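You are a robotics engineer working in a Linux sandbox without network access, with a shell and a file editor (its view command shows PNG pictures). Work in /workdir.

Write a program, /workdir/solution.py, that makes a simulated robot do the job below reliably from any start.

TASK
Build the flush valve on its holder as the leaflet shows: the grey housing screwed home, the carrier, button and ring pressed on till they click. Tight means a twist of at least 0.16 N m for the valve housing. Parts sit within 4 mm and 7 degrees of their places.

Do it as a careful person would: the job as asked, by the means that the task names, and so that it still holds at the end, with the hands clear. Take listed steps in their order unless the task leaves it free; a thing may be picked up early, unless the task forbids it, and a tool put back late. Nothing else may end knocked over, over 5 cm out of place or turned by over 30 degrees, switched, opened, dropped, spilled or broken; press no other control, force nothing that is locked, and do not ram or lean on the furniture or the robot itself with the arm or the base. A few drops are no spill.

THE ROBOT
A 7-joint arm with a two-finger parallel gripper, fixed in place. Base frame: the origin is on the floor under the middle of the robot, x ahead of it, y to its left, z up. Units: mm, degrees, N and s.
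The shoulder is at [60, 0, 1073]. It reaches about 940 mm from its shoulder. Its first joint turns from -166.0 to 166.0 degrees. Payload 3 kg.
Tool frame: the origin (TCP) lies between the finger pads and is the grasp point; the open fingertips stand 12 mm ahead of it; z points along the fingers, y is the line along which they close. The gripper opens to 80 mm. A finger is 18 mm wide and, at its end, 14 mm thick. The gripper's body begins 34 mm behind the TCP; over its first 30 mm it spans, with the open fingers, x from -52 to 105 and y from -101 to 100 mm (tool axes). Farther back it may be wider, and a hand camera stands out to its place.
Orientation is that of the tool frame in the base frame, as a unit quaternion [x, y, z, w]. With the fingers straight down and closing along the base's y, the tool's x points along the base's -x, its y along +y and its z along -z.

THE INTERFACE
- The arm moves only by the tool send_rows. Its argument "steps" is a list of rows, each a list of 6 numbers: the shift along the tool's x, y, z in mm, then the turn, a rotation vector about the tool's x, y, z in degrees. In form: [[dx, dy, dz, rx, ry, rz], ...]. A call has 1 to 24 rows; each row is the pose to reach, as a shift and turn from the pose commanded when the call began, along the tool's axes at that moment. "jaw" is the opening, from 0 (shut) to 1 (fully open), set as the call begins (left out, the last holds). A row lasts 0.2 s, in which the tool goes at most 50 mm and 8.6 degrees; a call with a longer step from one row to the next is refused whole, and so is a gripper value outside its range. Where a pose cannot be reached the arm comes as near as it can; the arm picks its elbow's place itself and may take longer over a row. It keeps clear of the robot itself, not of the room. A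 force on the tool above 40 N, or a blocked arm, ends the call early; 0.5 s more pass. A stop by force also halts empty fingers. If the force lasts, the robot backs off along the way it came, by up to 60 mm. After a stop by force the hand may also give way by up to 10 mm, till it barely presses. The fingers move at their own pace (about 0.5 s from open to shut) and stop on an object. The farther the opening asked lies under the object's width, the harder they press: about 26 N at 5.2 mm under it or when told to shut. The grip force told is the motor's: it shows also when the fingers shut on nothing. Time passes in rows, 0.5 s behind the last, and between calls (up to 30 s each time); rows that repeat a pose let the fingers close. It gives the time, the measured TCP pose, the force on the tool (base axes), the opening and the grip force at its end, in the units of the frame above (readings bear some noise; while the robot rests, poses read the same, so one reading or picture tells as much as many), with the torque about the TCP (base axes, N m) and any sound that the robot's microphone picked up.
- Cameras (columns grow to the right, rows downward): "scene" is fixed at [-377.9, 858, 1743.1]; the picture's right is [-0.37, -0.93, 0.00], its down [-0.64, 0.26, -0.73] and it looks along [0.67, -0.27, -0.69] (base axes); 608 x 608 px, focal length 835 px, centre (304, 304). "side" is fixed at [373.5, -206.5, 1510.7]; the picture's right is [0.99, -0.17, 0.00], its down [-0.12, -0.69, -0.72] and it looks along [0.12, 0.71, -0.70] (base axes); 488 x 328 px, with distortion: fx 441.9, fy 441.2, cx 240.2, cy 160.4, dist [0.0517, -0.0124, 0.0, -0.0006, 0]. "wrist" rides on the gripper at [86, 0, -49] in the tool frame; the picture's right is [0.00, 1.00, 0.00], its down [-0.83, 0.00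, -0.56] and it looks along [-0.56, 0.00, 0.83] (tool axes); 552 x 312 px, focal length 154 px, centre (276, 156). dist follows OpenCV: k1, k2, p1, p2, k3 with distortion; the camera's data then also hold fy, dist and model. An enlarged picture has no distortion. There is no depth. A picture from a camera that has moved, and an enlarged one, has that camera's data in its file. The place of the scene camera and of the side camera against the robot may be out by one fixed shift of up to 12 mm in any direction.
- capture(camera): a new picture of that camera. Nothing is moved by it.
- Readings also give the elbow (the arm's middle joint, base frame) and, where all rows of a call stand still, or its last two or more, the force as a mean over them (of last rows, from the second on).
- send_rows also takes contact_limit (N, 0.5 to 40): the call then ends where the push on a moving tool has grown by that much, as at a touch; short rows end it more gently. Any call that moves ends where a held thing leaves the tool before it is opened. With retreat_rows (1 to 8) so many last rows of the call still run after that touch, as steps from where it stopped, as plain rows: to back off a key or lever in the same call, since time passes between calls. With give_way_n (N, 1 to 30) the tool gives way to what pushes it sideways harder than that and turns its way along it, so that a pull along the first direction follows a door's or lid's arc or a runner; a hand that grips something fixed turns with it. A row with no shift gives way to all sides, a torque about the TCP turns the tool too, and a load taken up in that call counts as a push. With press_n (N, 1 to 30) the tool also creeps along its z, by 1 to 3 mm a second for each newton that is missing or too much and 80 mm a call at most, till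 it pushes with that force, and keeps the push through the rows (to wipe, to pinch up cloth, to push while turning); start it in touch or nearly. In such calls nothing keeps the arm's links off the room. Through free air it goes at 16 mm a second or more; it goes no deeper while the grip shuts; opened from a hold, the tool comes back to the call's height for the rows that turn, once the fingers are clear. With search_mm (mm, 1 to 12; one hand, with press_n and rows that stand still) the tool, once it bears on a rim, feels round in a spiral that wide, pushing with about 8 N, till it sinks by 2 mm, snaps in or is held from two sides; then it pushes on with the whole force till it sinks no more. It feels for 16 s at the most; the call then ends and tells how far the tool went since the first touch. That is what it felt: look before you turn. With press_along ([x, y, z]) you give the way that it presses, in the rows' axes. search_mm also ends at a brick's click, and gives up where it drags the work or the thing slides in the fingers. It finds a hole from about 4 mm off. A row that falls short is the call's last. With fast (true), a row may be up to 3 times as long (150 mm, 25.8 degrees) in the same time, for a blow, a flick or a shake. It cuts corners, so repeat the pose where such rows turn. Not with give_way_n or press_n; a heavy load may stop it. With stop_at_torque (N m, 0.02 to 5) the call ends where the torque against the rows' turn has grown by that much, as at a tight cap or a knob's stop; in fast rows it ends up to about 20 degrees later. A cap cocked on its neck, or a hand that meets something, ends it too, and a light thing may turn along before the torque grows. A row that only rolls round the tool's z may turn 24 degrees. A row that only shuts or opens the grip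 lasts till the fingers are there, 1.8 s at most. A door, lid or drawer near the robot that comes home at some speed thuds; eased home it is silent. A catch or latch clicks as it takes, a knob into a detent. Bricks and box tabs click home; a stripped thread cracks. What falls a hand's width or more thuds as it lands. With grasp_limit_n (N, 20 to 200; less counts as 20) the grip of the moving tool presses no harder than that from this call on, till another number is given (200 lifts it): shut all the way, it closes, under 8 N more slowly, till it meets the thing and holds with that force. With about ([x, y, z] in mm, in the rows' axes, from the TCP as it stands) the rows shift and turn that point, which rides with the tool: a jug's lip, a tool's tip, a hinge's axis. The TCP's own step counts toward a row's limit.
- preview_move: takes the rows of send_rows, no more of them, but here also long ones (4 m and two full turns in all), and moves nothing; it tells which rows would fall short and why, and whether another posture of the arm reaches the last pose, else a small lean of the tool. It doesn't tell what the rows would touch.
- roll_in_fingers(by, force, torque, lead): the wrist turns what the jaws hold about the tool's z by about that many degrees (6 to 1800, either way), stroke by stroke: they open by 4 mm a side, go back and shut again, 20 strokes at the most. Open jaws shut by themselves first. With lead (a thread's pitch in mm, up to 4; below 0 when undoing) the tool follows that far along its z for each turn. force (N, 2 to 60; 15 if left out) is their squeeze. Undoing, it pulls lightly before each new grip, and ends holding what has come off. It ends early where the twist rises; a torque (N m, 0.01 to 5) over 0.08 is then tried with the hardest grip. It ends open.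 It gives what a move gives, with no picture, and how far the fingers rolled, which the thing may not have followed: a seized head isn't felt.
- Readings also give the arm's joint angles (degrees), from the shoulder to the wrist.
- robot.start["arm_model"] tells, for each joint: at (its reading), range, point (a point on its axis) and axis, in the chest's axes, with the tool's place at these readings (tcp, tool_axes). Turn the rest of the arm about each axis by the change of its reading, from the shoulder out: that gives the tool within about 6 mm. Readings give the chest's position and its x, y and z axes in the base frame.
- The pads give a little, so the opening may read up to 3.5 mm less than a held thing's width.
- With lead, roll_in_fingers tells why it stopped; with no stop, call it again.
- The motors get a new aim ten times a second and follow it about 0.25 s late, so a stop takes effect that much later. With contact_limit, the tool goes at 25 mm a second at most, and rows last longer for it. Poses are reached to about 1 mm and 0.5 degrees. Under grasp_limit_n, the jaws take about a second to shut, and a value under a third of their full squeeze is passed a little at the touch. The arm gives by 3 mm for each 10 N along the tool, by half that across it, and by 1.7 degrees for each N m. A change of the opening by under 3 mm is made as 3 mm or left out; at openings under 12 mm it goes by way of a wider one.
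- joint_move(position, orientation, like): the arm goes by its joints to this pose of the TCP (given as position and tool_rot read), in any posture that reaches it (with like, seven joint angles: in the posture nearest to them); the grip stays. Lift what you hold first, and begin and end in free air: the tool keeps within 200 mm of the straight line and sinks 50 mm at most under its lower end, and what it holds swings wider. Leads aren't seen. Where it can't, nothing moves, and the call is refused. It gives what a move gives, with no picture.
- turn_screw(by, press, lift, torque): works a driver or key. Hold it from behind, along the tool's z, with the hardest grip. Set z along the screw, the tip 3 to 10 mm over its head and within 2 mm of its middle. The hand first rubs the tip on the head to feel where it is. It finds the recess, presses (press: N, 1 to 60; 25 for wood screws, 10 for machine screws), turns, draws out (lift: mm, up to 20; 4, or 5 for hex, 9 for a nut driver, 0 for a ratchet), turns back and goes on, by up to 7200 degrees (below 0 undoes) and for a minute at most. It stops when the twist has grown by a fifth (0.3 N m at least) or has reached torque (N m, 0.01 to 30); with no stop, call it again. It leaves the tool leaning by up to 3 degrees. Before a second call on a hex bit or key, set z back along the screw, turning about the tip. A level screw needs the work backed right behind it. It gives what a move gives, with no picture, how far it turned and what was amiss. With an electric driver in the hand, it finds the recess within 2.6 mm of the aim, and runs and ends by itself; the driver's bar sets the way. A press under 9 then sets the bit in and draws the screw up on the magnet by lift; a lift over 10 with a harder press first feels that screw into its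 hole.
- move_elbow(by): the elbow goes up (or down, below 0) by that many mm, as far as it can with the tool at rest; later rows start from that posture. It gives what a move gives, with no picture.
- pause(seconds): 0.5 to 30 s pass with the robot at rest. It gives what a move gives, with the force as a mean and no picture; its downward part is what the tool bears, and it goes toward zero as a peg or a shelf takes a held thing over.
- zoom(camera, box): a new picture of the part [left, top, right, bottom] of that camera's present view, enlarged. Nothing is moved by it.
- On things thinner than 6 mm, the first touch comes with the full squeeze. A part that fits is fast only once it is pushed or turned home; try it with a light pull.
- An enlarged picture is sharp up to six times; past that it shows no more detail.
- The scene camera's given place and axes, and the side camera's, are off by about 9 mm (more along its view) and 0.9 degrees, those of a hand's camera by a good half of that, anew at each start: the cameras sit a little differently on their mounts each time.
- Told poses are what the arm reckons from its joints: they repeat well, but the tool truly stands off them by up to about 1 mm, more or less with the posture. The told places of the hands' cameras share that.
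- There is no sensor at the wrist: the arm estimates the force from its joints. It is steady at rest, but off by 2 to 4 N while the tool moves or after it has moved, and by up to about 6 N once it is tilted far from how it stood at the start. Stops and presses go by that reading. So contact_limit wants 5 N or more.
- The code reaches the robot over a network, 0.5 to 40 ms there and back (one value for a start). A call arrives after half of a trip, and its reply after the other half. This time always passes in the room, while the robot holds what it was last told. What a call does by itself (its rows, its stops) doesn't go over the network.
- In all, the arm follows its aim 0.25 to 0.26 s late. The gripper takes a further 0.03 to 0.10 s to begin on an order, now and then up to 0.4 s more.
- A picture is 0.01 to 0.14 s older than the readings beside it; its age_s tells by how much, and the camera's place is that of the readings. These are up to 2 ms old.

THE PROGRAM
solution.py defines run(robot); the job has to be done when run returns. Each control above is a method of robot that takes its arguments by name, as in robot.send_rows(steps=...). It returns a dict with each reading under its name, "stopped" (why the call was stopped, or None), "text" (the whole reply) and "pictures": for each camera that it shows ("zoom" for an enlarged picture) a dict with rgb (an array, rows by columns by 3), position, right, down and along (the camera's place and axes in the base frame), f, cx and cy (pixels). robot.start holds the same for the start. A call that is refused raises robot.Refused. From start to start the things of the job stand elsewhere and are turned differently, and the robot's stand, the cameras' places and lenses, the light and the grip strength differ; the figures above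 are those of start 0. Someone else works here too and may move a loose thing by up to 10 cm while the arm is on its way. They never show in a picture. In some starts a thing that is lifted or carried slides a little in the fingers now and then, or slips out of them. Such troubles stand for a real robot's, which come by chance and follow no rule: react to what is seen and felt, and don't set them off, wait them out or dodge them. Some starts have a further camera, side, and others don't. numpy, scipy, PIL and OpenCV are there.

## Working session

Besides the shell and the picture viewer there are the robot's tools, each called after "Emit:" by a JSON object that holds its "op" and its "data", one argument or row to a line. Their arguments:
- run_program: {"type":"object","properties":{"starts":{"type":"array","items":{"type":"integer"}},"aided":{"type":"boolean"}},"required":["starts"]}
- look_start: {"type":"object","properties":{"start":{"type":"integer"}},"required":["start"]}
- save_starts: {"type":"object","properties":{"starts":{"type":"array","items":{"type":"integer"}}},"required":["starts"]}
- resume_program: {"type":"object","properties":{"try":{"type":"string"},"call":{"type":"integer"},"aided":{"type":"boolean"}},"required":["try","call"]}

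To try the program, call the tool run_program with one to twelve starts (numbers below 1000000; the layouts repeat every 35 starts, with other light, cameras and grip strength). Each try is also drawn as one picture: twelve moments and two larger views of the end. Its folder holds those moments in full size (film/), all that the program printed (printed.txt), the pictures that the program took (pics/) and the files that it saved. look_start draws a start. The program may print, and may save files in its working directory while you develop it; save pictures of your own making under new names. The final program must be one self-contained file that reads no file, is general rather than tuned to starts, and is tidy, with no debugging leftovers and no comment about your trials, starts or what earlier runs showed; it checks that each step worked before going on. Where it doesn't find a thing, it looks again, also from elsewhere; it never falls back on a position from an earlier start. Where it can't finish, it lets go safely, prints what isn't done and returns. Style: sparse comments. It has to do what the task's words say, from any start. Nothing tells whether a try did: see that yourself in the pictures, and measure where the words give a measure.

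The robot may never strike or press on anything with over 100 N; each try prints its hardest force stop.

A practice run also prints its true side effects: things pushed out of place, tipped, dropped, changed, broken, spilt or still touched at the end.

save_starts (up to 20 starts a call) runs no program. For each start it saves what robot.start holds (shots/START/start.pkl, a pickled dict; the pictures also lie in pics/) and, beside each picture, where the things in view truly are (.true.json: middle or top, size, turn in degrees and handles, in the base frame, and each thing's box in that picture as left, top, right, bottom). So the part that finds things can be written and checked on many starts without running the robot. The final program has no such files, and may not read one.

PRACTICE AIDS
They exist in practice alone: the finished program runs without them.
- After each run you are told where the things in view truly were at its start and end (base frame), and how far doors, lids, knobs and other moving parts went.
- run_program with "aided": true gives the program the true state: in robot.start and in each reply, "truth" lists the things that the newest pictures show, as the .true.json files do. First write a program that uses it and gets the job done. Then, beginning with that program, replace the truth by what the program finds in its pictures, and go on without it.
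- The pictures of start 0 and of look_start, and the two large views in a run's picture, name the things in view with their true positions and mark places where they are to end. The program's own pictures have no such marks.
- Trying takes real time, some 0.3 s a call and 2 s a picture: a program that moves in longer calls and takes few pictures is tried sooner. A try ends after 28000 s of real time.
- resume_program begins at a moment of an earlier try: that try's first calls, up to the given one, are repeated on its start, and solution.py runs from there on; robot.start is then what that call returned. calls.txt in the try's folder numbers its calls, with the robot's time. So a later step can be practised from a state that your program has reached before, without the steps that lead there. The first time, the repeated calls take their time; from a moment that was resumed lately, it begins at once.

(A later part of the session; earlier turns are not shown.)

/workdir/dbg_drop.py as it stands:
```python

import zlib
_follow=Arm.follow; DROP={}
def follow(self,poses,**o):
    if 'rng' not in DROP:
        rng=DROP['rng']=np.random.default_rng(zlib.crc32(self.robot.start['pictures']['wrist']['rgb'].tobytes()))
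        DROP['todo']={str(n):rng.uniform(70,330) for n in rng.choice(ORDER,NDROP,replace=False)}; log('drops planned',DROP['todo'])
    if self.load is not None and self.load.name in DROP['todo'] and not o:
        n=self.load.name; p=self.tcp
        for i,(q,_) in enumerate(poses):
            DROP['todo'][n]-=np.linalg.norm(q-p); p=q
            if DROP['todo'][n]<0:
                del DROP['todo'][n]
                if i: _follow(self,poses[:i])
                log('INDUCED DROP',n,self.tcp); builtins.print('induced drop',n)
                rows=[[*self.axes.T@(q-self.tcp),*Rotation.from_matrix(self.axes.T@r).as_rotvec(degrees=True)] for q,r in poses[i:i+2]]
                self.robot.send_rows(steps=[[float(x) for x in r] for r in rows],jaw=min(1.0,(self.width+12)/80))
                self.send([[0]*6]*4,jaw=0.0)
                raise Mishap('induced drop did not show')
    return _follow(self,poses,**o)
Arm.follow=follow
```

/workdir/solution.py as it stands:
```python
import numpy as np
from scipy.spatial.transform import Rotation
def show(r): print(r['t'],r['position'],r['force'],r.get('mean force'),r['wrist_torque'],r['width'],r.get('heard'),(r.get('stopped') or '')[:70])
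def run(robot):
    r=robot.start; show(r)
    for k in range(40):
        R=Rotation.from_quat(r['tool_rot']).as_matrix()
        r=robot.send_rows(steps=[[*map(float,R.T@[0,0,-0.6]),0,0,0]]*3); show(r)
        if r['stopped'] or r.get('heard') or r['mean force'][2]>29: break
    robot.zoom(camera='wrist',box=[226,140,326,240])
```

```bash
cd /workdir; ls; wc -l src/*.py; cat mk.sh
```

```text
__pycache__
dbg.py
dbg_drop.py
dbg_job.py
dev.py
ed.py
exp1.py
exp10.py
exp11.py
exp12.py
exp2.py
exp20.py
exp21.py
exp3.py
exp4.py
exp5.py
exp6.py
exp7.py
exp8.py
exp9.py
exp_common.py
final_v1.py
final_v2.py
final_v3.py
lib0.py
mk.sh
mont.py
pics
probe_neg.py
probe_pos.py
probe_x.py
runs
shots
showv.py
solution.py
src
src_020
src_029
src_047
start0
t1.py
t10.py
t11.py
t12.py
t13.py
t14.py
t15.py
t16.py
t17.py
t18.py
t19.py
t2.py
t20.py
t21.py
t22.py
t23.py
t24.py
t25.py
t3.py
t4.py
t5.py
t6.py
t7.py
t8.py
t9.py
t_cal0.py
t_geo.py
truth20.pkl
v
   64 src/a_base.py
  301 src/b_vision.py
   38 src/c_parts.py
  297 src/c_survey.py
  148 src/d_arm.py
  202 src/e_hand.py
  230 src/f_look.py
  541 src/g_job.py
 1821 total
#!/bin/bash
if [ "$1" = final ]; then cat src/[a-g]_*.py > solution.py
elif [ "$1" = dev ]; then cat src/[a-g]_*.py dbg.py dbg_job.py > solution.py
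elif [ "$1" = drop ]; then (cat src/[a-g]_*.py dbg.py dbg_job.py; echo "NDROP=$2"; cat dbg_drop.py) > solution.py
else cat src/[a-g]_*.py dbg.py dbg_job.py $1 > solution.py; fi
python3 -m py_compile solution.py; python3 -m pyflakes solution.py 2>/dev/null | grep -v redefinition
```

```bash
cd /workdir; cat src/g_job.py
```

```text
# ---------------------------------------------------------------- the job

class Step(NamedTuple):
    tip: float      # the fingertips' height over the part's foot, in the grip
    width: float    # the part's width there
    onto: str       # the built part that it is aimed at
    entry: float    # its foot's height over the base's foot where it meets the stack
    home: float     # and where it ends
    bite: float     # how far it has to be on before it may be let go
    push: float     # N, in the grip
    face: float     # the height of the face that fingertips can press on
    spread: float   # their opening for that


STEPS = {'seal': Step(1.5, 46, 'base', 70, 24, 5, 27, 8, 15),
         'pipe': Step(120, 26, 'seal', 70, 32, 15, 20, 150, 0),
         'blue': Step(30, 47, 'pipe', 182, 36, 20, 12, 40, 31),
         'housing': Step(64, 58, 'pipe', 182, 12, 99, 22, 100, 36),
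         'green': Step(15, 42, 'pipe', 182, 112, 15, 12, 26, 31),
         'carrier': Step(25.3, 10, 'pipe', 182, 166, 6, 27, 23, 18),
         'button': Step(3, 23, 'carrier', 199.6, 189, 4, 27, 17.4, 0),
         'ring': Step(3, 50, 'carrier', 206.4, 189, 5, 27, 13, 29)}
FLOATS = ('blue', 'green')
CLICKING = ('carrier', 'button', 'ring')
FINGERTIP = 12.0
GIVE = 0.3          # mm per N along the tool
PLUMB_REACH = 750   # from the first joint's axis, with the fingers straight down


def opening_for(body):
    return min(80, (STEPS[body.name].width if body.axis[2] > 0.75 else 2 * body.shape.radius) + 24)


def lean_left(body, axes):
    """How far a low part would still lean if it were taken so and set down again."""
    x, _, z = body.axis @ axes
    tilt = (np.degrees(np.arctan2(x, -z)) + 110) % 360 - 110
    return max(tilt - 42, -20 - tilt, 0)


def standing_grips(body, outward):
    """Grips round a part whose axis is about plumb: (cost, TCP, axes, whether it can go on the stack so)."""
    step, upright = STEPS[body.name], body.axis[2] > 0
    if body.name == 'housing':
        for yaw in range(0, 360, 15):
            yield 0, body.at(76 if upright else 24), hand(yaw, 90 if upright else 60), upright
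        return
    standing = body if upright else body.flipped
    tip = step.tip if upright else body.shape.height - 7
    for yaw, tilt in product(outward + np.arange(0, 360, 15), (0, 12, -12, -18, 24, -24, 33, -33, 40, 50, 60)):
        axes = swing(UP, standing.axis) @ hand(yaw, tilt)
        pad = vec(-np.clip(tilt / 5, -9, 9), 0, FINGERTIP)
        tcp = standing.at(tip + (9 - abs(pad[0])) * np.sin(np.radians(abs(tilt)))) - axes @ pad
        yield abs(tilt) / 4 * upright, tcp, axes, upright and tilt == 0
        if tilt == 40:
            yield 20, tcp - step.width / 10 * heading(yaw), axes, False


def lying_grips(body):
    """Grips round a part that lies on its side."""
    palm, tall = [part[4:] for part in hand_boxes(80)], body.name in LYING
    shares = {0.76: 0, 0.66: 2, 0.87: 3, 0.09: 6, 0.5: 9, 0.3: 9} if tall else {0.61 if body.name == 'carrier' else 0.5: 0}
    tilts = range(-45, 46, 15) if tall else range(-36, 64, 6)
    for way, tilt, roll, share, back in product((1, -1), tilts, range(-14, 15, 7), shares, (0, 5) if tall else (0, 4, 8)):
        axes = turn(body.axis * roll) @ hand(bearing(way * body.axis), tilt)
        tcp = body.at(share * body.shape.height) - back * axes[:, 2]
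        if box_gap((body.skin - tcp) @ axes, palm) > 3:
            direct = body.name == 'housing' and way == 1 and share > 0.6 and angle(body.axis, axes[:, 0]) < 9
            yield shares[share] + (abs(tilt) / 4 + 5 * (way < 0)) * tall + abs(roll) / 3 + back / 2, tcp, axes, direct


def grasps(body, outward, table):
    """Options (cost, [hover, grip], the part with the end up that is to be up, whether it can go on the stack so)."""
    options, standing = [], abs(body.axis[2]) > 0.75
    for part in (body, body.flipped) if body.name in EITHER_WAY_UP else (body,):
        if body.name in EITHER_WAY_UP and part.axis[2] < -0.75:
            continue
        for cost, tcp, axes, direct in standing_grips(part, outward) if standing else lying_grips(part):
            lowest = tcp[2] + FINGERTIP * axes[2, 2] - np.abs(axes[2, :2]) @ (9, opening_for(part) / 2 + 14)
            if lowest > table + 0.6:
                cost += 25 * (not direct) + lean_left(part, axes) * (body.name not in LYING)
                hover = tcp - (45 if standing and body.name != 'housing' else 65) * axes[:, 2]
                options.append((cost, [(hover, axes), (tcp, axes)], part, direct))
    return options


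def along_with(pose, old, new):
    """The pose that stands to the new body as this one does to the old."""
    rot = swing(old.axis, new.axis)
    return new.middle + rot @ (pose[0] - old.middle), rot @ pose[1]


def carrying(load, foot, yaw, axis=UP):
    """The hand's pose, heading about yaw, that gives the load that foot and axis."""
    axes = swing(hand(yaw) @ load.axis, axis) @ hand(yaw)
    return foot - axes @ load.foot, axes


def resting(load, spot, yaw, lean, drop):
    """The hand's pose that has the load over the spot, leaning so far toward yaw, drop above the table."""
    body = Body(load.name, spot, leaning(yaw, lean))
    foot = spot - flat(body.middle - spot) + (spot[2] + drop - body.skin[:, 2].min()) * UP
    return carrying(load, foot, yaw, body.axis)


def releases(load):
    """Ways (cost, lean, drop) to let go of the load over the table, best first: the hand cannot lie flat on it."""
    middles, halves = (part[4:] for part in hand_boxes(80))
    ways, lying = [], LYING.get(load.name)
    for lean in (0, lying, -lying)[load.name == 'housing':] if lying else range(-120, 121, 5):
        tcp, axes = resting(load, np.zeros(3), 0, lean, 0)
        lowest = min((middles @ axes[2] - halves @ np.abs(axes[2])).min() - 5.2,
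                     *[-back * axes[2, 2] - radius - 12 for back, radius in WRIST])
        drop = max(-tcp[2] - lowest, 0)
        if axes[2, 2] < 0.1 and angle(hand(0) @ load.axis, leaning(0, lean)) < 100 and not (lying and drop):
            ways.append((abs(lean) / 10 + max(abs(lean) - 25, 0) / 2 + drop / 3, lean, drop))
    return sorted(ways)


class Job:
    def __init__(self, robot):
        self.arm = Arm(robot)
        self.room, self.lookout = self.arm.room, Lookout(self.arm)
        self.done, self.cleared = [], []
        self.stood = {name: [np.zeros(3)] for name in ORDER}
        self.clicks = 0

    def build(self):
        self.lookout.explore()
        for name in ORDER[2:]:
            with suppress(DeadEnd):     # it gets another chance in its turn
                self.persist(self.bring_out, name)
        for name in ORDER:
            self.persist(self.add, name)
            self.done.append(name)

    def persist(self, action, name):
        """Does something with a part; after a mishap gets clear, finds what is missing and tries again."""
        for attempt in range(9):
            try:
                if attempt:
                    self.back_off()
                load = self.arm.load
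                if load is not None and (load.name != name or action != self.add or attempt % 2 == 0):
                    self.set_down()
                if self.arm.load is None and self.lookout.missing():
                    self.seek(name)
                return action(name)
            except (Mishap, self.arm.robot.Refused) as mishap:
                print(f'{LABELS[name]}: {mishap}')
        raise DeadEnd(f'the {LABELS[name]} could not be fitted')

    def add(self, name):
        if name not in self.room.built:
            if self.arm.load is None:
                self.fetch(name)
            self.put_on(name)
        if name == 'housing':
            self.screw()
        else:
            self.seat(name)

    def level(self, height, over=None):
        """The point at that height over the base's foot, on the stack's axis or over a given point."""
        base = self.room.built['base'].foot
        return flat(base if over is None else over) + (base[2] + height) * UP

    def stack_top(self):
        return max(body.top[2] for body in self.room.built.values())

    # -------- taking a part

    def seek(self, name):
        """Finds what is missing: on the stack if it was lost there, else on the table."""
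        lookout, where = self.lookout, self.arm.tcp
        due = name == ORDER[len(self.done)] and name in lookout.missing()
        if due and np.linalg.norm(flat(where - self.level(0))) < 60 and self.inspect(name) is None:
            lookout.locate(name, flat(self.level(0)) + self.stack_top() * UP)
        for point in (where, self.level(0)):
            lookout.search_table(point)
            if name not in lookout.missing() or due and self.inspect(name) is not None:
                return
        raise DeadEnd(f'the {LABELS[name]} is nowhere to be seen')

    def grasps(self, name):
        if name not in self.room.loose:
            raise Mishap(f'the {LABELS[name]} is missing')
        body = self.room.loose[name]
        return grasps(body, self.lookout.toward(body.middle), self.room.table)

    def opening(self, name):
        body = self.room.loose[name]
        return opening_for(body.flipped if name in EITHER_WAY_UP and body.axis[2] < 0 else body)

    def best_grasp(self, name, cloud):
        return self.room.choose(self.grasps(name), hand_boxes(self.opening(name)), cloud, self.arm.q)

    def bring_out(self, name):
        """While the holder is bare, moves the part if the stack would later be in the way of taking it."""
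        earlier = ORDER[:ORDER.index(name)]
        stack = np.vstack([Body(other, self.level(STEPS[other].home)).skin for other in earlier])
        swollen = [stack + 12 * way for way in (UP, *map(heading, (0, 90, 180, 270)))]
        later = self.best_grasp(name, np.vstack([self.room.cloud(*ORDER), *swollen]))
        if later is None or not later[0][3] and self.best_grasp(name, self.room.cloud(name)):
            self.clear_way(name)
            self.grasp(name)
            self.set_down()

    def clear_way(self, name):
        """Moves the loose parts that leave no way to take this one."""
        room = self.room
        while self.best_grasp(name, room.cloud(name)) is None:
            free = self.best_grasp(name, room.cloud(*room.loose))
            if free is None or len(self.cleared) > 12:
                raise Mishap('it is out of reach')
            tcp, axes = map(np.array, zip(*free[0][1]))
            q, boxes = room.chain.solve(tcp, axes, free[1])[0], hand_boxes(self.opening(name))
            other = min(set(room.loose) - {name}, key=lambda n: room.gaps(q, boxes, room.loose[n].skin).min())
            self.cleared.append(other)
            self.grasp(other)
            self.set_down()

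    def fetch(self, name):
        """Takes the part, setting it down in a better place first if it cannot be taken the right way."""
        for _ in range(5):
            self.clear_way(name)
            if self.grasp(name):
                return
            self.set_down()
        raise Mishap('no good grip was found')

    def sight(self, body, reach):
        """The loose part as a close look shows it."""
        self.arm.rest()
        view, others = self.arm.close_up(body, reach), self.room.bodies(body.name)
        seen, share = slide([view], search(view, body, reach, others)[0], others)
        if share < 0.5:
            del self.room.loose[body.name]
            raise Mishap('it is not where it was')
        self.room.loose[body.name] = seen
        return seen

    def grasp(self, name):
        """Takes the part off the table; tells whether it can go on the stack in that grip."""
        arm = self.arm
        _, (hover, grip), body, direct = arm.go(self.grasps(name), self.opening(name), without=[name])
        self.lookout.check_around()
        seen = self.sight(body, 12)
        arm.move(*along_with(hover, body, seen))
        arm.move(*along_with(grip, body, seen), step=4, contact_limit=12)
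        seen = self.sight(seen, 4)
        arm.settle(*along_with(grip, body, seen))
        opening = arm.width
        arm.shut(seen)
        del self.room.loose[name]
        if not -6 < arm.width - STEPS[name].width < 3 and direct or not 3 < arm.width < opening - 5:
            arm.jaws(opening)
            raise Mishap('the fingers did not close on it rightly')
        arm.move(arm.tcp + 40 * UP, step=8)
        self.check_load()
        return direct

    def check_load(self):
        """Measures how the part sits in the fingers.

        Its distance shows poorly in one picture, so within that doubt it is taken to have slid downward."""
        arm = self.arm
        arm.rest()
        view, held, y = arm.close_up(arm.held, 10), arm.held, arm.axes[:, 1]
        pivot = np.clip((arm.tcp - held.foot) @ held.axis, 3, (STEPS[held.name].tip + held.shape.height) / 2)
        held = held.shifted(y * ((arm.tcp - held.at(pivot)) @ y))
        ray = unit(held.middle - view.eye)
        side = np.cross(y, ray)
        slope, doubt = ray[2] * side[2] / (side[2] ** 2 + 0.03), 45 / held.shape.extent
        leans = np.arange(0, 24, 60 / held.shape.extent)
        for stray, needed in ((1.4, 0.8), (9.1, 0.6)):
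            guesses = [(search(view, held.turned(turn(y * lean) @ held.axis, pivot), (9.8, stray),
                               plane=(side + slope * ray, ray)), lean) for lean in np.r_[leans, -leans[1:]]]
            seen = max(guesses, key=lambda guess: guess[0][1] - 0.004 * abs(guess[1]))[0][0]
            seen, share = fit([view], seen, shift=(3, 1, 3), lean=2, axes=arm.axes, pivot=pivot)
            if share > needed:
                shift = seen.at(pivot) - held.at(pivot)
                seen = seen.shifted(ray * np.clip(slope * (shift @ side) - shift @ ray, -doubt, doubt))
                arm.load = seen.seen_from(view.tcp, view.axes)
                return
        raise Mishap('it cannot be made out in the fingers')

    def free_spots(self):
        """Places on the table within plumb reach, clear of things, of the ways to them and of the stack's far side.

        Places where the load has stood already count for less."""
        room, base = self.room, self.level(0)
        way = np.arange(0, 260, 20)[:, None]
        lanes = [base + way * heading(self.lookout.toward(base))]
        lanes += [body.middle - way * heading(self.lookout.toward(body.middle)) for body in room.loose.values()]
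        spots = self.lookout.places(15, 60)
        space, lane, stack, fresh = (cKDTree(np.vstack(points)[:, :2]).query(spots[:, :2])[0]
                                     for points in (room.cloud(), lanes, lanes[0], self.stood[self.arm.load.name]))
        radius = np.linalg.norm((spots - room.chain.shoulder)[:, :2], axis=1)
        merit = (np.minimum(space, 120) + np.minimum(lane, 110) / 2 + np.minimum(stack, 190) / 2 + np.minimum(fresh, 90)
                 + np.minimum(inset(self.lookout.outline, spots), 170) / 2 - np.abs(radius - 580) / 5)
        usable = (space > 55) & (radius < PLUMB_REACH)
        return spots[usable][peaks(merit[usable], spots[usable], 60, 6)]

    def set_down(self):
        """Puts the load on a free place: the housing lying, the others as nearly upright as the grip allows."""
        arm, load = self.arm, self.arm.load
        options = [(cost + 2 * rank, [resting(load, spot, yaw, lean, drop + h) for h in (70, 0.2)], (spot, yaw, lean, drop))
                   for (rank, spot), yaw, (cost, lean, drop)
                   in product(enumerate(self.free_spots()), range(0, 360, 20), releases(load)[:9:2])]
        spot, yaw, lean, drop = arm.go(options)[2]
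        self.stood[load.name].append(spot)
        try:
            self.check_load()
        except Mishap:
            if arm.load is None:
                raise
        low = resting(arm.load, spot, yaw, lean, drop + 8)
        if arm.follow(line(arm.tcp, arm.axes, *low, 4), contact_limit=12):
            self.room.fixed.append(Body('housing', spot).skin)
            raise Mishap('something is in the way on the table')
        arm.settle(*low)
        self.lower(arm.tcp[2] - (8 if drop else 18), 5, step=1.0)
        body = arm.held
        arm.jaws(min(arm.width + 26, 80))
        arm.move(arm.tcp + (50 * UP if drop else -50 * arm.axes[:, 2]), step=10)
        if drop < 2 and abs(lean) in (0, LYING.get(load.name)):
            body = body.turned(leaning(yaw, lean), body.shape.height / 2)
            self.room.loose[load.name] = body.shifted((spot[2] - body.skin[:, 2].min()) * UP)
        self.lookout.search_table(spot)

    # -------- putting it on

    def lower(self, lowest, limit, step=1.5, quick_to=None):
        """Creeps down to a height, or till the push reaches the limit or there is a click; then takes the push off.

        Gives the height reached."""
        arm = self.arm
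        arm.rest()
        free, clicks = arm.force[2], arm.clicks
        if quick_to is not None and quick_to < arm.tcp[2]:
            arm.follow(line(arm.tcp, arm.axes, flat(arm.tcp) + quick_to * UP, arm.axes, 2), contact_limit=9)
        for _ in range(int(max(arm.tcp[2] - lowest, 0) / step) + 12):
            if arm.tcp[2] < lowest + step / 2 or arm.nudge(-step * UP):
                break
            if arm.force[2] - free > limit or arm.clicks > clicks:
                break
        reached, push = arm.tcp[2], arm.force[2] - free
        if push > 4:
            arm.nudge(UP * push * GIVE * (0.5 + 0.5 * abs(arm.axes[2, 2])))
        return reached

    def aim(self, name):
        """Where the top of a built part is, as seen from here."""
        arm, body = self.arm, self.room.built[name]
        others = self.room.bodies(name) + [arm.held] * (arm.load is not None)
        view = arm.close_up(body, 6, low=max(body.shape.height - 30, 0) * (name == 'pipe'))
        seen, share = slide([view], search(view, body, 4, others)[0], others)
        if share < 0.5:
            raise Mishap(f'the {LABELS[name]} cannot be made out on the holder')
        return seen.top

    def put_on(self, name):
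        arm, step = self.arm, STEPS[name]
        over = self.room.built[step.onto].top
        end = step.home
        if name in FLOATS:
            end = max(end, step.entry - 31 - (arm.tcp - arm.held.foot) @ arm.held.axis)
        options = [(0, [carrying(arm.load, self.level(h, over), yaw) for h in (step.entry + 40, end)], yaw)
                   for yaw in range(0, 360, 15)]
        yaw = arm.go(options, without=self.room.built)[2]
        self.check_load()
        arm.settle(*carrying(arm.load, self.level(step.entry + 40, over), yaw))
        over = (over + self.level(0)) / 2 if name == 'housing' else self.aim(step.onto)
        arm.settle(*carrying(arm.load, self.level(step.entry + 4, over), yaw))
        if name == 'housing':
            pipe_under_lid = carrying(arm.load, self.level(step.entry - 90, over), yaw)
            arm.move(*pipe_under_lid, step=2, contact_limit=9)
            arm.settle(*pipe_under_lid)
        above = arm.tcp[2] - arm.held.foot[2]
        if name in FLOATS:
            end = max(step.home, step.entry - 31 - above)
        floor = self.level(end)[2] + above
        self.clicks = arm.clicks
        spare = 24 if name == 'housing' else 0 if end > step.home else -6
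        reached = self.lower(floor + spare, step.push, quick_to=floor + 7 if name in ('pipe', *FLOATS) else None)
        if reached - floor > step.entry - end - step.bite:
            raise Mishap('it does not go on')
        if name == 'housing':
            self.lower(floor - 6, 4)    # only lightly onto its thread
        self.room.built[name] = Body(name, self.level(step.home, over))
        arm.release(min(step.width + 24, 80))
        self.withdraw()

    def withdraw(self):
        """Takes the open hand, or the held part, off the stack."""
        arm = self.arm
        if arm.load is None and arm.axes[2, 2] > -0.7:
            away = arm.tcp - 70 * arm.axes[:, 2], arm.axes
            if all(arm.follow(line(arm.tcp, arm.axes, *away, 4), contact_limit=15) for _ in range(8)):
                raise Mishap('a finger is caught on the stack')
        else:
            lowest = arm.tcp[2] - FINGERTIP if arm.load is None else arm.held.foot[2]
            arm.move(arm.tcp + max(self.stack_top() + 33 - lowest, 0) * UP, step=8)

    def back_off(self):
        """Gets the hand clear of what it was working on."""
        arm = self.arm
        arm.rest()
        if arm.load is None and arm.width < 60 and arm.squeeze > 5:
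            arm.jaws(min(arm.width + 20, 80))
        if self.room.built and np.linalg.norm(flat(arm.tcp - self.level(0))) < 40:
            self.withdraw()
        elif arm.tcp[2] < self.room.table + 200:
            arm.move(arm.tcp + 40 * (UP if arm.load else -arm.axes[:, 2]), step=8)

    # -------- seating it

    def inspect(self, name):
        """Looks for the part on the stack; gives how far it is over its place there, or None."""
        arm, room, step = self.arm, self.room, STEPS[name]
        over = room.built[step.onto].top if step.home > 100 else self.level(0)
        home = Body(name, self.level(step.home, over))
        others = room.bodies(name)
        tcp = flat(over) + (max(self.stack_top(), home.top[2]) + 45) * UP
        if np.linalg.norm(arm.tcp - tcp) > 12 or arm.axes[2, 2] > -0.98:
            arm.go([(0, [(tcp, hand(yaw))]) for yaw in range(0, 360, 15)], 80)
        arm.rest()
        room.built.pop(name, None)
        for rise, lean in ((0, 0), (step.entry - step.home, 0), (step.entry - step.home, 12)):
            view = arm.close_up(home, 6, high=home.shape.height + rise + 6)
            guesses = [search(view, home.shifted(h * UP).turned(leaning(yaw, lean), 4), 2.5, others)
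                       for h in np.arange(0, rise + 1, 3) for yaw in range(0, 360, 45 if lean else 360)]
            seen = max(guesses, key=lambda pair: pair[1])[0]
            seen, share = fit([view], seen, others, shift=(1, 1, 3), lean=1 + lean / 2)
            if share ** 2 * np.sqrt(painted([view], seen, others, self.lookout.colour)) > 0.38:
                room.built[name] = Body(name, self.level(step.home, over if lean else seen.top))
                return seen.foot[2] - home.foot[2]
        return None

    def seat(self, name):
        """Sees that the part is down in its place, pressing it there if it is a push fit or has stuck."""
        arm, step = self.arm, STEPS[name]
        for attempt in range(3):
            high = self.inspect(name)
            if high is None:
                raise Mishap('it is not on the holder')
            if abs(high) < 3 and name != 'seal' and (name not in CLICKING or arm.clicks > self.clicks):
                return
            high = self.press(name, high, 29 + 2 * attempt)
            if -3 < high < 2.5 and (name not in CLICKING or arm.clicks > self.clicks or attempt == 2):
                return
        raise Mishap('it does not go home')

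    def press(self, name, high, force):
        """Presses the part down with the fingertips; gives how far over its place it then is."""
        arm, step = self.arm, STEPS[name]
        home = self.room.built[name].at(step.face) + FINGERTIP * UP
        lowest = max(home[2] - 4, self.stack_top() - 31)
        if abs(arm.width - step.spread) > 1:
            arm.jaws(step.spread)
        arm.settle(flat(home) + arm.tcp[2] * UP, hand(bearing(arm.axes[:, 0])))
        reached = self.lower(lowest, force, quick_to=max(home[2] + high + 5, lowest))
        self.withdraw()
        return reached - home[2]

    def screw(self):
        """Turns the housing home, stroke by stroke, from the side."""
        arm, room = self.arm, self.room
        centre = self.level(STEPS['housing'].home + 78)

        def pose(yaw, back=3.0, sink=0.0):
            return centre - back * heading(yaw) - sink * UP, hand(yaw, 90)

        def stroke(to, pace, back, sink, **options):
            now = to + (bearing(arm.axes[:, 2]) - to + 180) % 360 - 180
            shares = np.linspace(0, 1, int(abs(to - now) / pace) + 2)[1:]
            arm.follow([pose(now + (to - now) * k, back, sink * k) for k in shares], **options)
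            return abs((bearing(arm.axes[:, 2]) - now + 180) % 360 - 180)

        options = [((70 - span) / 4, [pose(yaw, 70)] + [pose(yaw - k * span / 2) for k in range(3)], (yaw, yaw - span))
                   for yaw in range(0, 360, 10) for span in (70, 50, 30)]
        first, last = arm.go(options, 80, without=room.built)[2]
        arm.move(*pose(first), step=8, contact_limit=12)
        heights, firm = [self.housing_height()], 0
        for _ in range(int(1500 / (first - last))):
            arm.settle(*pose(first))
            arm.jaws(0, grasp_limit_n=22)
            arm.rest()
            if abs(arm.width - STEPS['housing'].width) > 5:
                del room.built['housing']
                break
            turned = stroke(last, 4, 3, 1, stop_at_torque=0.6)
            firm = firm + 1 if arm.stopped and (turned < 30 or not firm) else 0
            arm.release(80)
            stroke(first, 5, 9, 0)
            heights.append(self.housing_height())
            strokes = int(250 / (first - last)) + 1
            still = len(heights) > strokes and heights[-strokes - 1] < heights[-1] + 0.4
            if heights[-1] < 2.2 and (firm >= 2 or still):
                self.withdraw()
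                return
            if firm >= 4:
                break
        arm.release(80)
        raise Mishap('it does not screw home')

    def housing_height(self):
        """How far the housing stands over its place, seen from the side; endless if it is not seen near it."""
        home, others = Body('housing', self.level(STEPS['housing'].home)), self.room.bodies('housing')
        self.arm.rest()
        view = self.arm.close_up(home, 6, low=50, high=116)
        seen = max((search(view, home.shifted(h * UP), 1.5, others) for h in range(0, 14)), key=lambda pair: pair[1])[0]
        seen, share = fit([view], seen, others, shift=(0.3, 0.3, 3))
        return seen.foot[2] - home.foot[2] if share > 0.5 else np.inf

    def leave(self):
        """Puts down what is held and takes the hand well clear."""
        for _ in range(3):
            try:
                self.back_off()
                if self.arm.load is not None:
                    self.set_down()
                tcp = self.lookout.out_at(self.lookout.toward(self.arm.tcp), 430) + 380 * UP
                self.arm.go([(0, [(tcp, hand(yaw))]) for yaw in range(0, 360, 30)], 80)
                return
            except (Mishap, self.arm.robot.Refused) as mishap:
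                print(f'while leaving: {mishap}')


def run(robot):
    job = Job(robot)
    try:
        job.build()
    except Exception as trouble:
        print(f'{trouble}. Not done: ' + ', '.join(LABELS[name] for name in ORDER if name not in job.done))
    else:
        print('The flush valve is built.')
    job.leave()
```

```bash
cd /workdir; cat src/a_base.py src/c_parts.py src/d_arm.py src/e_hand.py
```

```text
"""Builds the flush valve on its holder, guided by the wrist camera."""
from contextlib import suppress
from functools import reduce
from itertools import islice, product
from typing import NamedTuple

import cv2
import numpy as np
from scipy.optimize import least_squares
from scipy.spatial import cKDTree
from scipy.spatial.transform import Rotation

UP = np.array([0.0, 0.0, 1.0])


def vec(*xs):
    return np.array(xs, float)


def unit(v):
    return v / np.linalg.norm(v, axis=-1, keepdims=True)


def flat(v):
    return vec(v[0], v[1], 0.0)


def turn(rotvec_deg):
    return Rotation.from_rotvec(rotvec_deg, degrees=True).as_matrix()


def heading(deg):
    return vec(np.cos(np.radians(deg)), np.sin(np.radians(deg)), 0.0)


def leaning(yaw, tilt):
    """The direction that leans from straight up toward yaw."""
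    return np.sin(np.radians(tilt)) * heading(yaw) + np.cos(np.radians(tilt)) * UP


def bearing(v):
    return float(np.degrees(np.arctan2(v[1], v[0])))


def angle(a, b):
    return float(np.degrees(np.arccos(np.clip(unit(a) @ unit(b), -1, 1))))


def swing(a, b):
    """The shortest turn that takes direction a to direction b."""
    return turn(unit(np.cross(a, b) + 1e-9) * angle(a, b))


def across(axis):
    a = unit(np.cross(axis, UP if abs(axis[2]) < 0.7 else vec(0, 1, 0)))
    return a, np.cross(axis, a)


def hand(yaw, tilt=0.0):
    """Tool axes with the camera toward yaw; with tilt the fingers point that way and the camera rises."""
    s, c = np.sin(np.radians(tilt)), np.cos(np.radians(tilt))
    z, x = s * heading(yaw) - c * UP, c * heading(yaw) + s * UP
    return np.column_stack([x, np.cross(z, x), z])



# ---------------------------------------------------------------- the parts

SHAPES = {
    'base': Shape([(0, 0), (36, 0), (36, 8), (26, 8), (26, 22.5), (24.5, 24), (16, 24), (16, 13), (4.2, 13), (4.2, 64),
                   (1.8, 70), (0, 70)],
                  [(36, 8), (16, 24), (24.5, 24), (1.8, 70)], [(4.2, 20, 63)], 'white', [(31, 8), (21, 24)]),
    'seal': Shape([(4.5, 1.5), (6, 0), (23, 0), (23, 8), (6, 8), (4.5, 6.5)],
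                  [(22.9, 0.4), (22.9, 7.6), (4.5, 6.5)], [], 'red', [(10, 8), (19, 8)], [(4.5, 1.5)]),
    'pipe': Shape([(0, 0), (21, 0), (21, 4), (13, 4), (13, 148), (12, 150), (10.8, 150), (10.8, 30), (0, 30)],
                  [(20.9, 3.6), (10.8, 150)], [(13, 10, 145)], 'white',
                  [(16, 4), (19, 4), (11.5, 150)] + [(9, h) for h in range(20, 140, 20)],
                  [(21, 0.2), (13, 149)]),
    'blue': Shape([(13.6, 2), (15.6, 0), (23.5, 0), (23.5, 40), (15.6, 40), (13.6, 38)],
                  [(23.5, 0.5), (23.4, 39.5), (13.6, 38)], [(23.5, 2, 38)], 'blue', [(20, 3), (20, 20), (19, 39)],
                  [(13.6, 2)]),
    'housing': Shape([(26, 0), (29, 0), (29, 100), (14, 100), (14, 95), (26, 95)],
                     [(29, 0), (29, 100)], [(29, 2, 98)], 'grey', [(27, 8), (26, 62), (26, 78), (26, 94)]),
    'green': Shape([(13.6, 2), (15.6, 0), (21, 0), (21, 26), (15.6, 26), (13.6, 24)],
                   [(21, 0.5), (20.9, 25.5), (13.6, 24)], [(21, 2, 24)], 'green', [(18, 3), (18, 14), (18, 25)],
                   [(13.6, 2)]),
    'carrier': Shape([(13.2, 2), (15, 0), (17, 0), (17, 18), (26, 18), (26, 23), (5, 23), (5, 32), (3.5, 33.6), (0, 33.6),
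                      (0, 18), (13.2, 18)],
                     [(26, 18.6), (26, 22.8), (3.5, 33.6)], [], 'dark', [(12, 23), (23, 22)], [(17, 0.2), (13.2, 2)]),
    'button': Shape([(5.2, 1.6), (6.8, 0), (11.5, 0), (11.5, 15), (10, 16.6), (4, 17.4), (0, 17.4), (0, 11), (5.2, 11)],
                    [(4, 17.4), (10, 16.6), (11.5, 10), (11.4, 0.1)], [(11.5, 1, 14.5)], 'green', [(1, 17.2), (2.5, 17.2)],
                    [(6.8, 0), (5.2, 1.6)]),
    'ring': Shape([(12, 2), (14, 0), (25, 0), (25, 13), (12.8, 13), (12, 12.2)],
                  [(17.9, 13.1), (20.4, 13.1), (12.8, 13), (24.6, 12.9)], [], 'blue', [(18.9, 13), (19.4, 13)],
                  [(24.6, 0.1), (14, 0), (12, 2)]),
}

LABELS = {'base': 'valve base', 'seal': 'seal', 'pipe': 'overflow pipe', 'blue': 'large float', 'housing': 'housing',
          'green': 'small float', 'carrier': 'carrier', 'button': 'button', 'ring': 'ring'}
EITHER_WAY_UP = ('seal', 'blue', 'green')
CHROME = ('button', 'ring')
LYING = {'pipe': 93, 'housing': 90}

# ---------------------------------------------------------------- the arm

# Balls that cover the arm: how far back along the link, how far out to its side (forearm only), radius.
FOREARM = [(384, 0, 62), (320, 0, 58), (260, 0, 58), (200, 35, 52), (140, 70, 42), (80, 85, 40), (0, 80, 54), (0, 0, 56)]
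WRIST = [(135, 48), (165, 50), (200, 58), (245, 52)]
TALLEST = 165.0


class Chain:
    """The arm's kinematics, for many postures at once."""

    def __init__(self, start):
        model = start['arm_model']
        chest, axes = vec(*start['chest position']), np.array(start['chest axes'], float).T
        self.at, (self.low, self.high) = vec(*model['at']), np.array(model['range'], float).T
        self.points = chest + np.array(model['point']) @ axes.T
        self.axes = unit(np.array(model['axis']) @ axes.T)
        self.tcp = chest + axes @ vec(*model['tcp'])
        self.tool = Rotation.from_quat(start['tool_rot']).as_matrix()
        self.cross = [np.cross(np.eye(3), a) for a in self.axes]
        self.shoulder = self.points[0]

    def forward(self, q):
        """Tool place and axes, and each joint's point and axis."""
        d = np.radians(q - self.at)[..., None, None]
        rot, shift = np.tile(np.eye(3), (len(q), 1, 1)), np.zeros((len(q), 3))
        points, axes = [], []
        for i, k in enumerate(self.cross):
            points.append(rot @ self.points[i] + shift)
            axes.append(rot @ self.axes[i])
            rot = rot @ (np.eye(3) + np.sin(d[:, i]) * k + (1 - np.cos(d[:, i])) * (k @ k))
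            shift = points[-1] - rot @ self.points[i]
        return rot @ self.tcp + shift, rot @ self.tool, np.stack(points, 1), np.stack(axes, 1)

    def margin(self, q):
        return np.minimum(q - self.low, self.high - q).min(-1)

    def solve(self, tcp, tool, q, rounds=40, ease=30.0):
        """Postures near q for the poses, with the elbow up and the joints off their ends; and which of them reach."""
        q = np.array(np.broadcast_to(q, (len(tcp), 7)), float)
        for k in range(rounds + 1):
            p, rot, points, axes = self.forward(q)
            miss = np.hstack([(tcp - p) / 300, Rotation.from_matrix(tool @ rot.transpose(0, 2, 1)).as_rotvec()])
            size = np.linalg.norm(miss, axis=1, keepdims=True)
            if k == rounds:
                return q, size[:, 0] < 0.004
            jac = np.concatenate([np.cross(axes, p[:, None] - points) / 300, axes], 2)
            inverse = jac @ np.linalg.inv(jac.transpose(0, 2, 1) @ jac + (0.05 * size[..., None] ** 2 + 1e-4) * np.eye(6))
            away = np.maximum(self.low + ease - q, 0) - np.maximum(q - self.high + ease, 0)
            away[:, 2:4] = q[:, 2:3] * (-0.4, 0)
            away = np.radians(away) * 0.5 * (k < rounds - 3)
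            step = away + (inverse @ (miss - (away[:, None] @ jac)[:, 0])[..., None])[..., 0]
            step *= np.minimum(1, 0.4 / np.maximum(np.abs(step).max(1, keepdims=True), 1e-9))
            q = np.clip(q + np.degrees(step), self.low + 1, self.high - 1)

    def balls(self, q):
        """Centres and radii of balls that cover the elbow, forearm and wrist."""
        tcp, tool, points, axes = self.forward(q)
        balls = [(points[:, 3] + out * axes[:, 3], 62) for out in (-55, 55)]
        balls += [(points[:, 4] - back * axes[:, 4] + out * axes[:, 5], radius) for back, out, radius in FOREARM]
        balls += [(tcp - back * tool[..., 2], radius) for back, radius in WRIST]
        return np.stack([centre for centre, _ in balls], 1), vec(*[radius for _, radius in balls])

    def seeds(self, tcp):
        toward = bearing(tcp - self.shoulder)
        return np.array([[toward - 0.8 * q3, 30, q3, 95, q5, 60, q7]
                         for q3 in (0, -35, 35) for q5 in (0, -85, 85) for q7 in (-160, -45, 70)], float)


def hand_boxes(opening, load=None):
    """Middles and half sizes of boxes in the tool frame: four for the fingers, then palm, camera, wrist and load."""
    gap, boxes = opening / 2, []
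    for s in (-1, 1):
        boxes += [((-9.5, s * gap, -10), (9.5, s * (gap + 15), 8)), ((-11, s * (gap + 3), -36), (11, s * (gap + 27), -8))]
    boxes += [((-27, -103, -110), (27, 103, -34)), ((-54, -20, -105), (110, 20, -34)), ((-34, -92, -155), (34, 0, -100))]
    if load is not None:
        boxes.append((load.skin.min(0), load.skin.max(0)))
    boxes = np.array(boxes, float)
    return boxes.mean(1), np.abs(boxes[:, 1] - boxes[:, 0]) / 2


def box_gap(points, boxes):
    out = np.maximum(np.abs(points[:, None] - boxes[0]) - boxes[1], 0)
    return np.sqrt((out * out).sum(-1).min())


class Room:
    """What stands on the table, and how clear of it the arm is. Below the height unexplored anything may stand."""

    def __init__(self, chain):
        self.chain = chain
        self.table = chain.shoulder[2] - 333
        self.fixed, self.loose, self.built = [], {}, {}
        self.unexplored = TALLEST

    def bodies(self, *without):
        return [body for body in (*self.loose.values(), *self.built.values()) if body.name not in without]

    def cloud(self, *without):
        return np.vstack([np.zeros((1, 3)), *self.fixed, *[body.skin for body in self.bodies(*without)]])

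    def hand_gaps(self, tcp, tool, boxes, cloud):
        middles, halves = boxes
        gaps = tcp[:, 2:] + tool[:, 2] @ middles.T - np.abs(tool[:, 2]) @ halves.T - self.table - self.unexplored
        gaps[:, :4] += 20 * (self.unexplored == 0)
        gaps = gaps.min(1)
        tree = cKDTree(cloud)
        for i, near in enumerate(tree.query_ball_point(tcp - 50 * tool[..., 2], 200)):
            if near:
                gaps[i] = min(gaps[i], box_gap((cloud[near] - tcp[i]) @ tool[i], boxes))
        return gaps

    def arm_gaps(self, q, cloud):
        centres, radii = self.chain.balls(q)
        gaps = np.minimum(cKDTree(cloud).query(centres)[0], centres[..., 2] - self.table - self.unexplored)
        return (gaps - radii).min(1) - 6

    def gaps(self, q, boxes, cloud):
        return np.minimum(self.hand_gaps(*self.chain.forward(q)[:2], boxes, cloud), self.arm_gaps(q, cloud))

    def choose(self, options, boxes, cloud, now):
        """Of options (cost, poses to pass in turn, ...) the best that is reachable and clear.

        Gives it with the posture for its first pose, or None."""
        if not options:
            return None
        chain = self.chain
        tcp, tool = (np.array([[pose[k] for pose in option[1]] for option in options]) for k in (0, 1))
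        gap = self.hand_gaps(tcp.reshape(-1, 3), tool.reshape(-1, 3, 3), boxes, cloud).reshape(len(options), -1).min(1)
        hope = np.minimum(gap, 20) - [option[0] for option in options]
        order = [i for i in np.argsort(-hope) if gap[i] > 5]
        best, best_merit = None, -np.inf
        while order and hope[order[0]] - 3 > best_merit:
            batch, order = order[:16], order[16:]
            q = np.vstack([chain.seeds(tcp[i, -1]) for i in batch])
            index = np.repeat(batch, len(q) // len(batch))
            strain = np.zeros(len(q))
            for k in reversed(range(tcp.shape[1])):
                q, reached = chain.solve(tcp[index, k], tool[index, k], q)
                clear = self.arm_gaps(q, cloud)
                short = np.column_stack([25 - chain.margin(q), 20 - clear, (25 - q[:, 5]) / 2, (50 - q[:, 3]) / 2])
                strain = np.maximum(strain, np.maximum(short, 0).sum(1) + 0.12 * np.abs(q[:, 2]))
                strain[~reached | (clear < 4) | (chain.margin(q) < 3) | (q[:, 3] < 30)] = np.inf
            merit = hope[index] - strain - 0.02 * np.abs(q - now).max(1)
            if merit.max() > best_merit:
                best, best_merit = (options[index[merit.argmax()]], q[merit.argmax()]), merit.max()
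        return best


class Mishap(Exception):
    """Something went wrong that looking and trying again may mend."""


class NoWay(Mishap):
    """The arm cannot get to a place."""


class DeadEnd(Exception):
    """The job cannot go on."""


def line(p0, r0, p1, r1, step):
    w = Rotation.from_matrix(r0.T @ r1).as_rotvec(degrees=True)
    n = int(max(1, np.ceil(np.linalg.norm(p1 - p0) / step), np.ceil(np.linalg.norm(w) / 7)))
    return [(p0 + (p1 - p0) * k / n, r0 @ turn(w * k / n)) for k in range(1, n + 1)]


class Arm:
    """Moves, readings and pictures. load is the held part, in the tool frame."""

    def __init__(self, robot):
        self.robot, self.chain = robot, Chain(robot.start)
        self.room = Room(self.chain)
        self.mount = np.zeros(6)
        self.load, self.grip, self.clicks = None, 0.0, 0
        self.read(robot.start)

    def read(self, reply):
        self.tcp, self.axes = vec(*reply['position']), Rotation.from_quat(reply['tool_rot']).as_matrix()
        self.q, self.width, self.squeeze = vec(*reply['joint angles']), reply['width'], reply['finger_force']
        self.force = vec(*reply.get('mean force', reply['force']))
        self.clicks += str(reply.get('heard', '')).count('snap')
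        self.stopped = reply['stopped']
        if self.load is not None and (self.width < self.grip - 5 or 'left the tool' in (self.stopped or '')):
            name, self.load = self.load.name, None
            raise Mishap(f'the {LABELS[name]} slipped out of the fingers')
        return self.stopped

    @property
    def held(self):
        return self.load.moved(self.tcp, self.axes)

    def send(self, rows, **options):
        return self.read(self.robot.send_rows(steps=[[float(x) for x in row] for row in rows], **options))

    def follow(self, poses, **options):
        """Goes through the poses, a row each; gives why it stopped, or None."""
        for i in range(0, len(poses), 24):
            rows = [[*self.axes.T @ (p - self.tcp), *Rotation.from_matrix(self.axes.T @ r).as_rotvec(degrees=True)]
                    for p, r in poses[i:i + 24]]
            if self.send(rows, **options):
                return self.stopped
        return None

    def move(self, tcp, axes=None, step=25.0, **options):
        """A straight move that is to meet nothing."""
        if self.follow(line(self.tcp, self.axes, tcp, self.axes if axes is None else axes, step), **options):
            raise Mishap(f'a move was cut short: {self.stopped}')

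    def settle(self, tcp, axes):
        """Moves to the pose and takes out what error is left."""
        for _ in range(4):
            self.move(tcp, axes)
            if np.linalg.norm(self.tcp - tcp) < 0.35:
                break

    def nudge(self, shift):
        return self.send([[*self.axes.T @ shift, 0, 0, 0]] * 3)

    def rest(self):
        self.read(self.robot.pause(seconds=0.5))

    def jaws(self, opening, **options):
        self.load = None
        self.send([[0] * 6] * 2, jaw=float(np.clip(opening / 80, 0, 1)), **options)

    def release(self, opening):
        """Opens by a little first, so that a pad caught on a fixed part does not jerk the arm."""
        self.jaws(self.width + 8, grasp_limit_n=200)
        self.jaws(opening)

    def shut(self, body, **options):
        self.jaws(0, **options)
        self.rest()
        self.load, self.grip = body.seen_from(self.tcp, self.axes), self.width

    def span(self, a, b):
        """Postures from a to b, a row apart."""
        fine = np.linspace(a, b, 60)
        tcp, tool = self.chain.forward(fine)[:2]
        turns = np.degrees(Rotation.from_matrix(tool[1:] @ tool[:-1].transpose(0, 2, 1)).magnitude())
        steps = np.linalg.norm(np.diff(tcp, axis=0), axis=1) / (40 if self.load is None else 22)
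        rows = np.r_[0, np.cumsum(np.maximum(np.maximum(steps, turns / 7), np.abs(b - a).max() / 59 / 8) + 1e-9)]
        return a + (b - a) * np.interp(np.linspace(0, rows[-1], int(rows[-1]) + 2), rows, np.linspace(0, 1, 60))[:, None]

    def route(self, goal):
        """Postures up, across and down to the goal, no higher than it takes to clear everything."""
        boxes, cloud = hand_boxes(self.width, self.load), self.room.cloud()
        ends = np.array([self.q, goal])
        tcp, tool = self.chain.forward(ends)[:2]
        least = np.minimum(self.room.gaps(ends, boxes, cloud) - 3, 6)
        routes = []
        tallest = max([self.room.table, *[body.skin[:, 2].max() for body in self.room.loose.values()]])
        for height in np.arange(max(tcp[:, 2].min(), tallest + 25), self.room.table + 520, 25):
            for inward in (0.0, 0.5):
                rise = np.maximum(height - tcp[:, 2:], 0)
                aside = inward * rise * unit((self.chain.shoulder - tcp) * (1, 1, 0))
                high = self.chain.solve(tcp + rise * UP + aside, tool, ends, rounds=20)[0]
                legs = [self.span(self.q, high[0]), self.span(*high), self.span(high[1], goal)]
                up, over, down = (self.room.gaps(leg, boxes, cloud).min() for leg in legs)
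                routes.append((min(up - least[0], over - 28, down - least[1]), legs))
                if routes[-1][0] > 0:
                    break
            if routes[-1][0] > 0:
                break
        spare, legs = max(routes, key=lambda route: route[0])
        if spare < -3:
            raise NoWay('there is no clear way for the arm')
        return legs

    def travel(self, goal):
        """Rows leave the elbow to the arm, so on the way across its posture is set right every few rows."""
        for stride in (12, 4, 2):
            up, over, down = self.route(goal)
            self.trace(up)
            try:
                for i in range(0, len(over) - 1, stride):
                    self.trace(over[i:i + stride + 1], exact=True)
            except self.robot.Refused:
                continue
            return self.trace(down)
        raise NoWay('the arm finds no way there')

    def trace(self, path, exact=False):
        """Takes the tool along a path of postures; with exact, the elbow too is brought to the last one."""
        if np.abs(path[-1] - path[0]).max() < 0.3:
            return
        tcp, tool = self.chain.forward(path)[:2]
        poses = line(self.tcp, self.axes, tcp[1], tool[1], 45) + list(zip(tcp[2:], tool[2:]))
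        if not self.follow(poses) and exact and np.abs(self.q - path[-1]).max() > 12:
            self.read(self.robot.joint_move(position=tcp[-1].tolist(), like=path[-1].tolist(),
                                            orientation=Rotation.from_matrix(tool[-1]).as_quat().tolist()))
        if self.stopped:
            raise Mishap(f'a move was cut short: {self.stopped}')

    def go(self, options, opening=None, without=()):
        """Travels to the first pose of the best option, and gives that option."""
        opening = self.width if opening is None else opening
        choice = self.room.choose(options, hand_boxes(opening), self.room.cloud(*without), self.q)
        if choice is None:
            raise NoWay('no pose there is within reach and clear')
        if self.load is None and abs(opening - self.width) > 3:
            self.rise_clear(opening)
            self.jaws(opening)
        self.travel(choice[1])
        return choice[0]

    def rise_clear(self, opening):
        """Rises till the fingers have room to go to that opening."""
        lifts = np.arange(0, 200, 10)[:, None] * UP
        tools = np.tile(self.axes, (len(lifts), 1, 1))
        gaps = np.min([self.room.hand_gaps(self.tcp + lifts, tools, hand_boxes(width), self.room.cloud())
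                       for width in np.linspace(self.width, opening, 3)], 0)
        if gaps[0] < 5:
            self.move(self.tcp + lifts[np.argmax(gaps > 5)])

    def view(self, picture):
        told = np.column_stack([picture['right'], picture['down'], picture['along']]) @ EYE_AXES.T
        axes = Rotation.from_matrix([told, self.axes]).mean().as_matrix()
        return View(picture, (self.tcp + picture['position'] - axes @ EYE) / 2, axes, self.width, self.mount)

    def capture(self):
        self.rest()
        return self.robot.capture(camera='wrist')['pictures']['wrist']

    def zoom(self, box):
        return self.robot.zoom(camera='wrist', box=[int(round(x)) for x in box])['pictures']['zoom']

    def close_up(self, body, margin, low=0.0, high=None):
        """The wrist camera's view, enlarged on the body, or on its axis between two heights."""
        whole = self.view(self.robot.start['pictures']['wrist'])
        whole.tcp, whole.axes = self.tcp, self.axes
        hull = hoops([(body.shape.radius + margin, h) for h in (low, high or body.shape.height)], 12)
        uv = np.clip(whole.project(body.placed(hull)), 0, whole.size)
        half = whole.size * np.clip((np.ptp(uv, axis=0) / whole.size).max() + 0.02, 1 / 6, 0.999) / 2
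        middle = np.clip((uv.min(0) + uv.max(0)) / 2, half, whole.size - half)
        return self.view(self.zoom([*(middle - half), *(middle + half)]))

    def panorama(self):
        """The whole view at three times the size, put together from enlarged pictures ahead of the fingers."""
        whole = self.capture()
        rows, cols = whole['rgb'].shape[:2]
        rgb = cv2.resize(whole['rgb'], None, fx=3, fy=3, interpolation=cv2.INTER_CUBIC)
        for top in (0, rows):
            for left in (0, cols, 2 * cols):
                tile = self.zoom(vec(left, top, left + cols, top + rows) / 3)['rgb']
                patch = rgb[top:top + rows, left:left + cols]
                patch[:] = np.clip(cv2.resize(tile, (cols, rows)) * (patch.mean((0, 1)) / tile.mean((0, 1))), 0, 255)
        return self.view({**whole, 'rgb': rgb, **{key: 3 * whole[key] for key in ('f', 'cx', 'cy')}})
```

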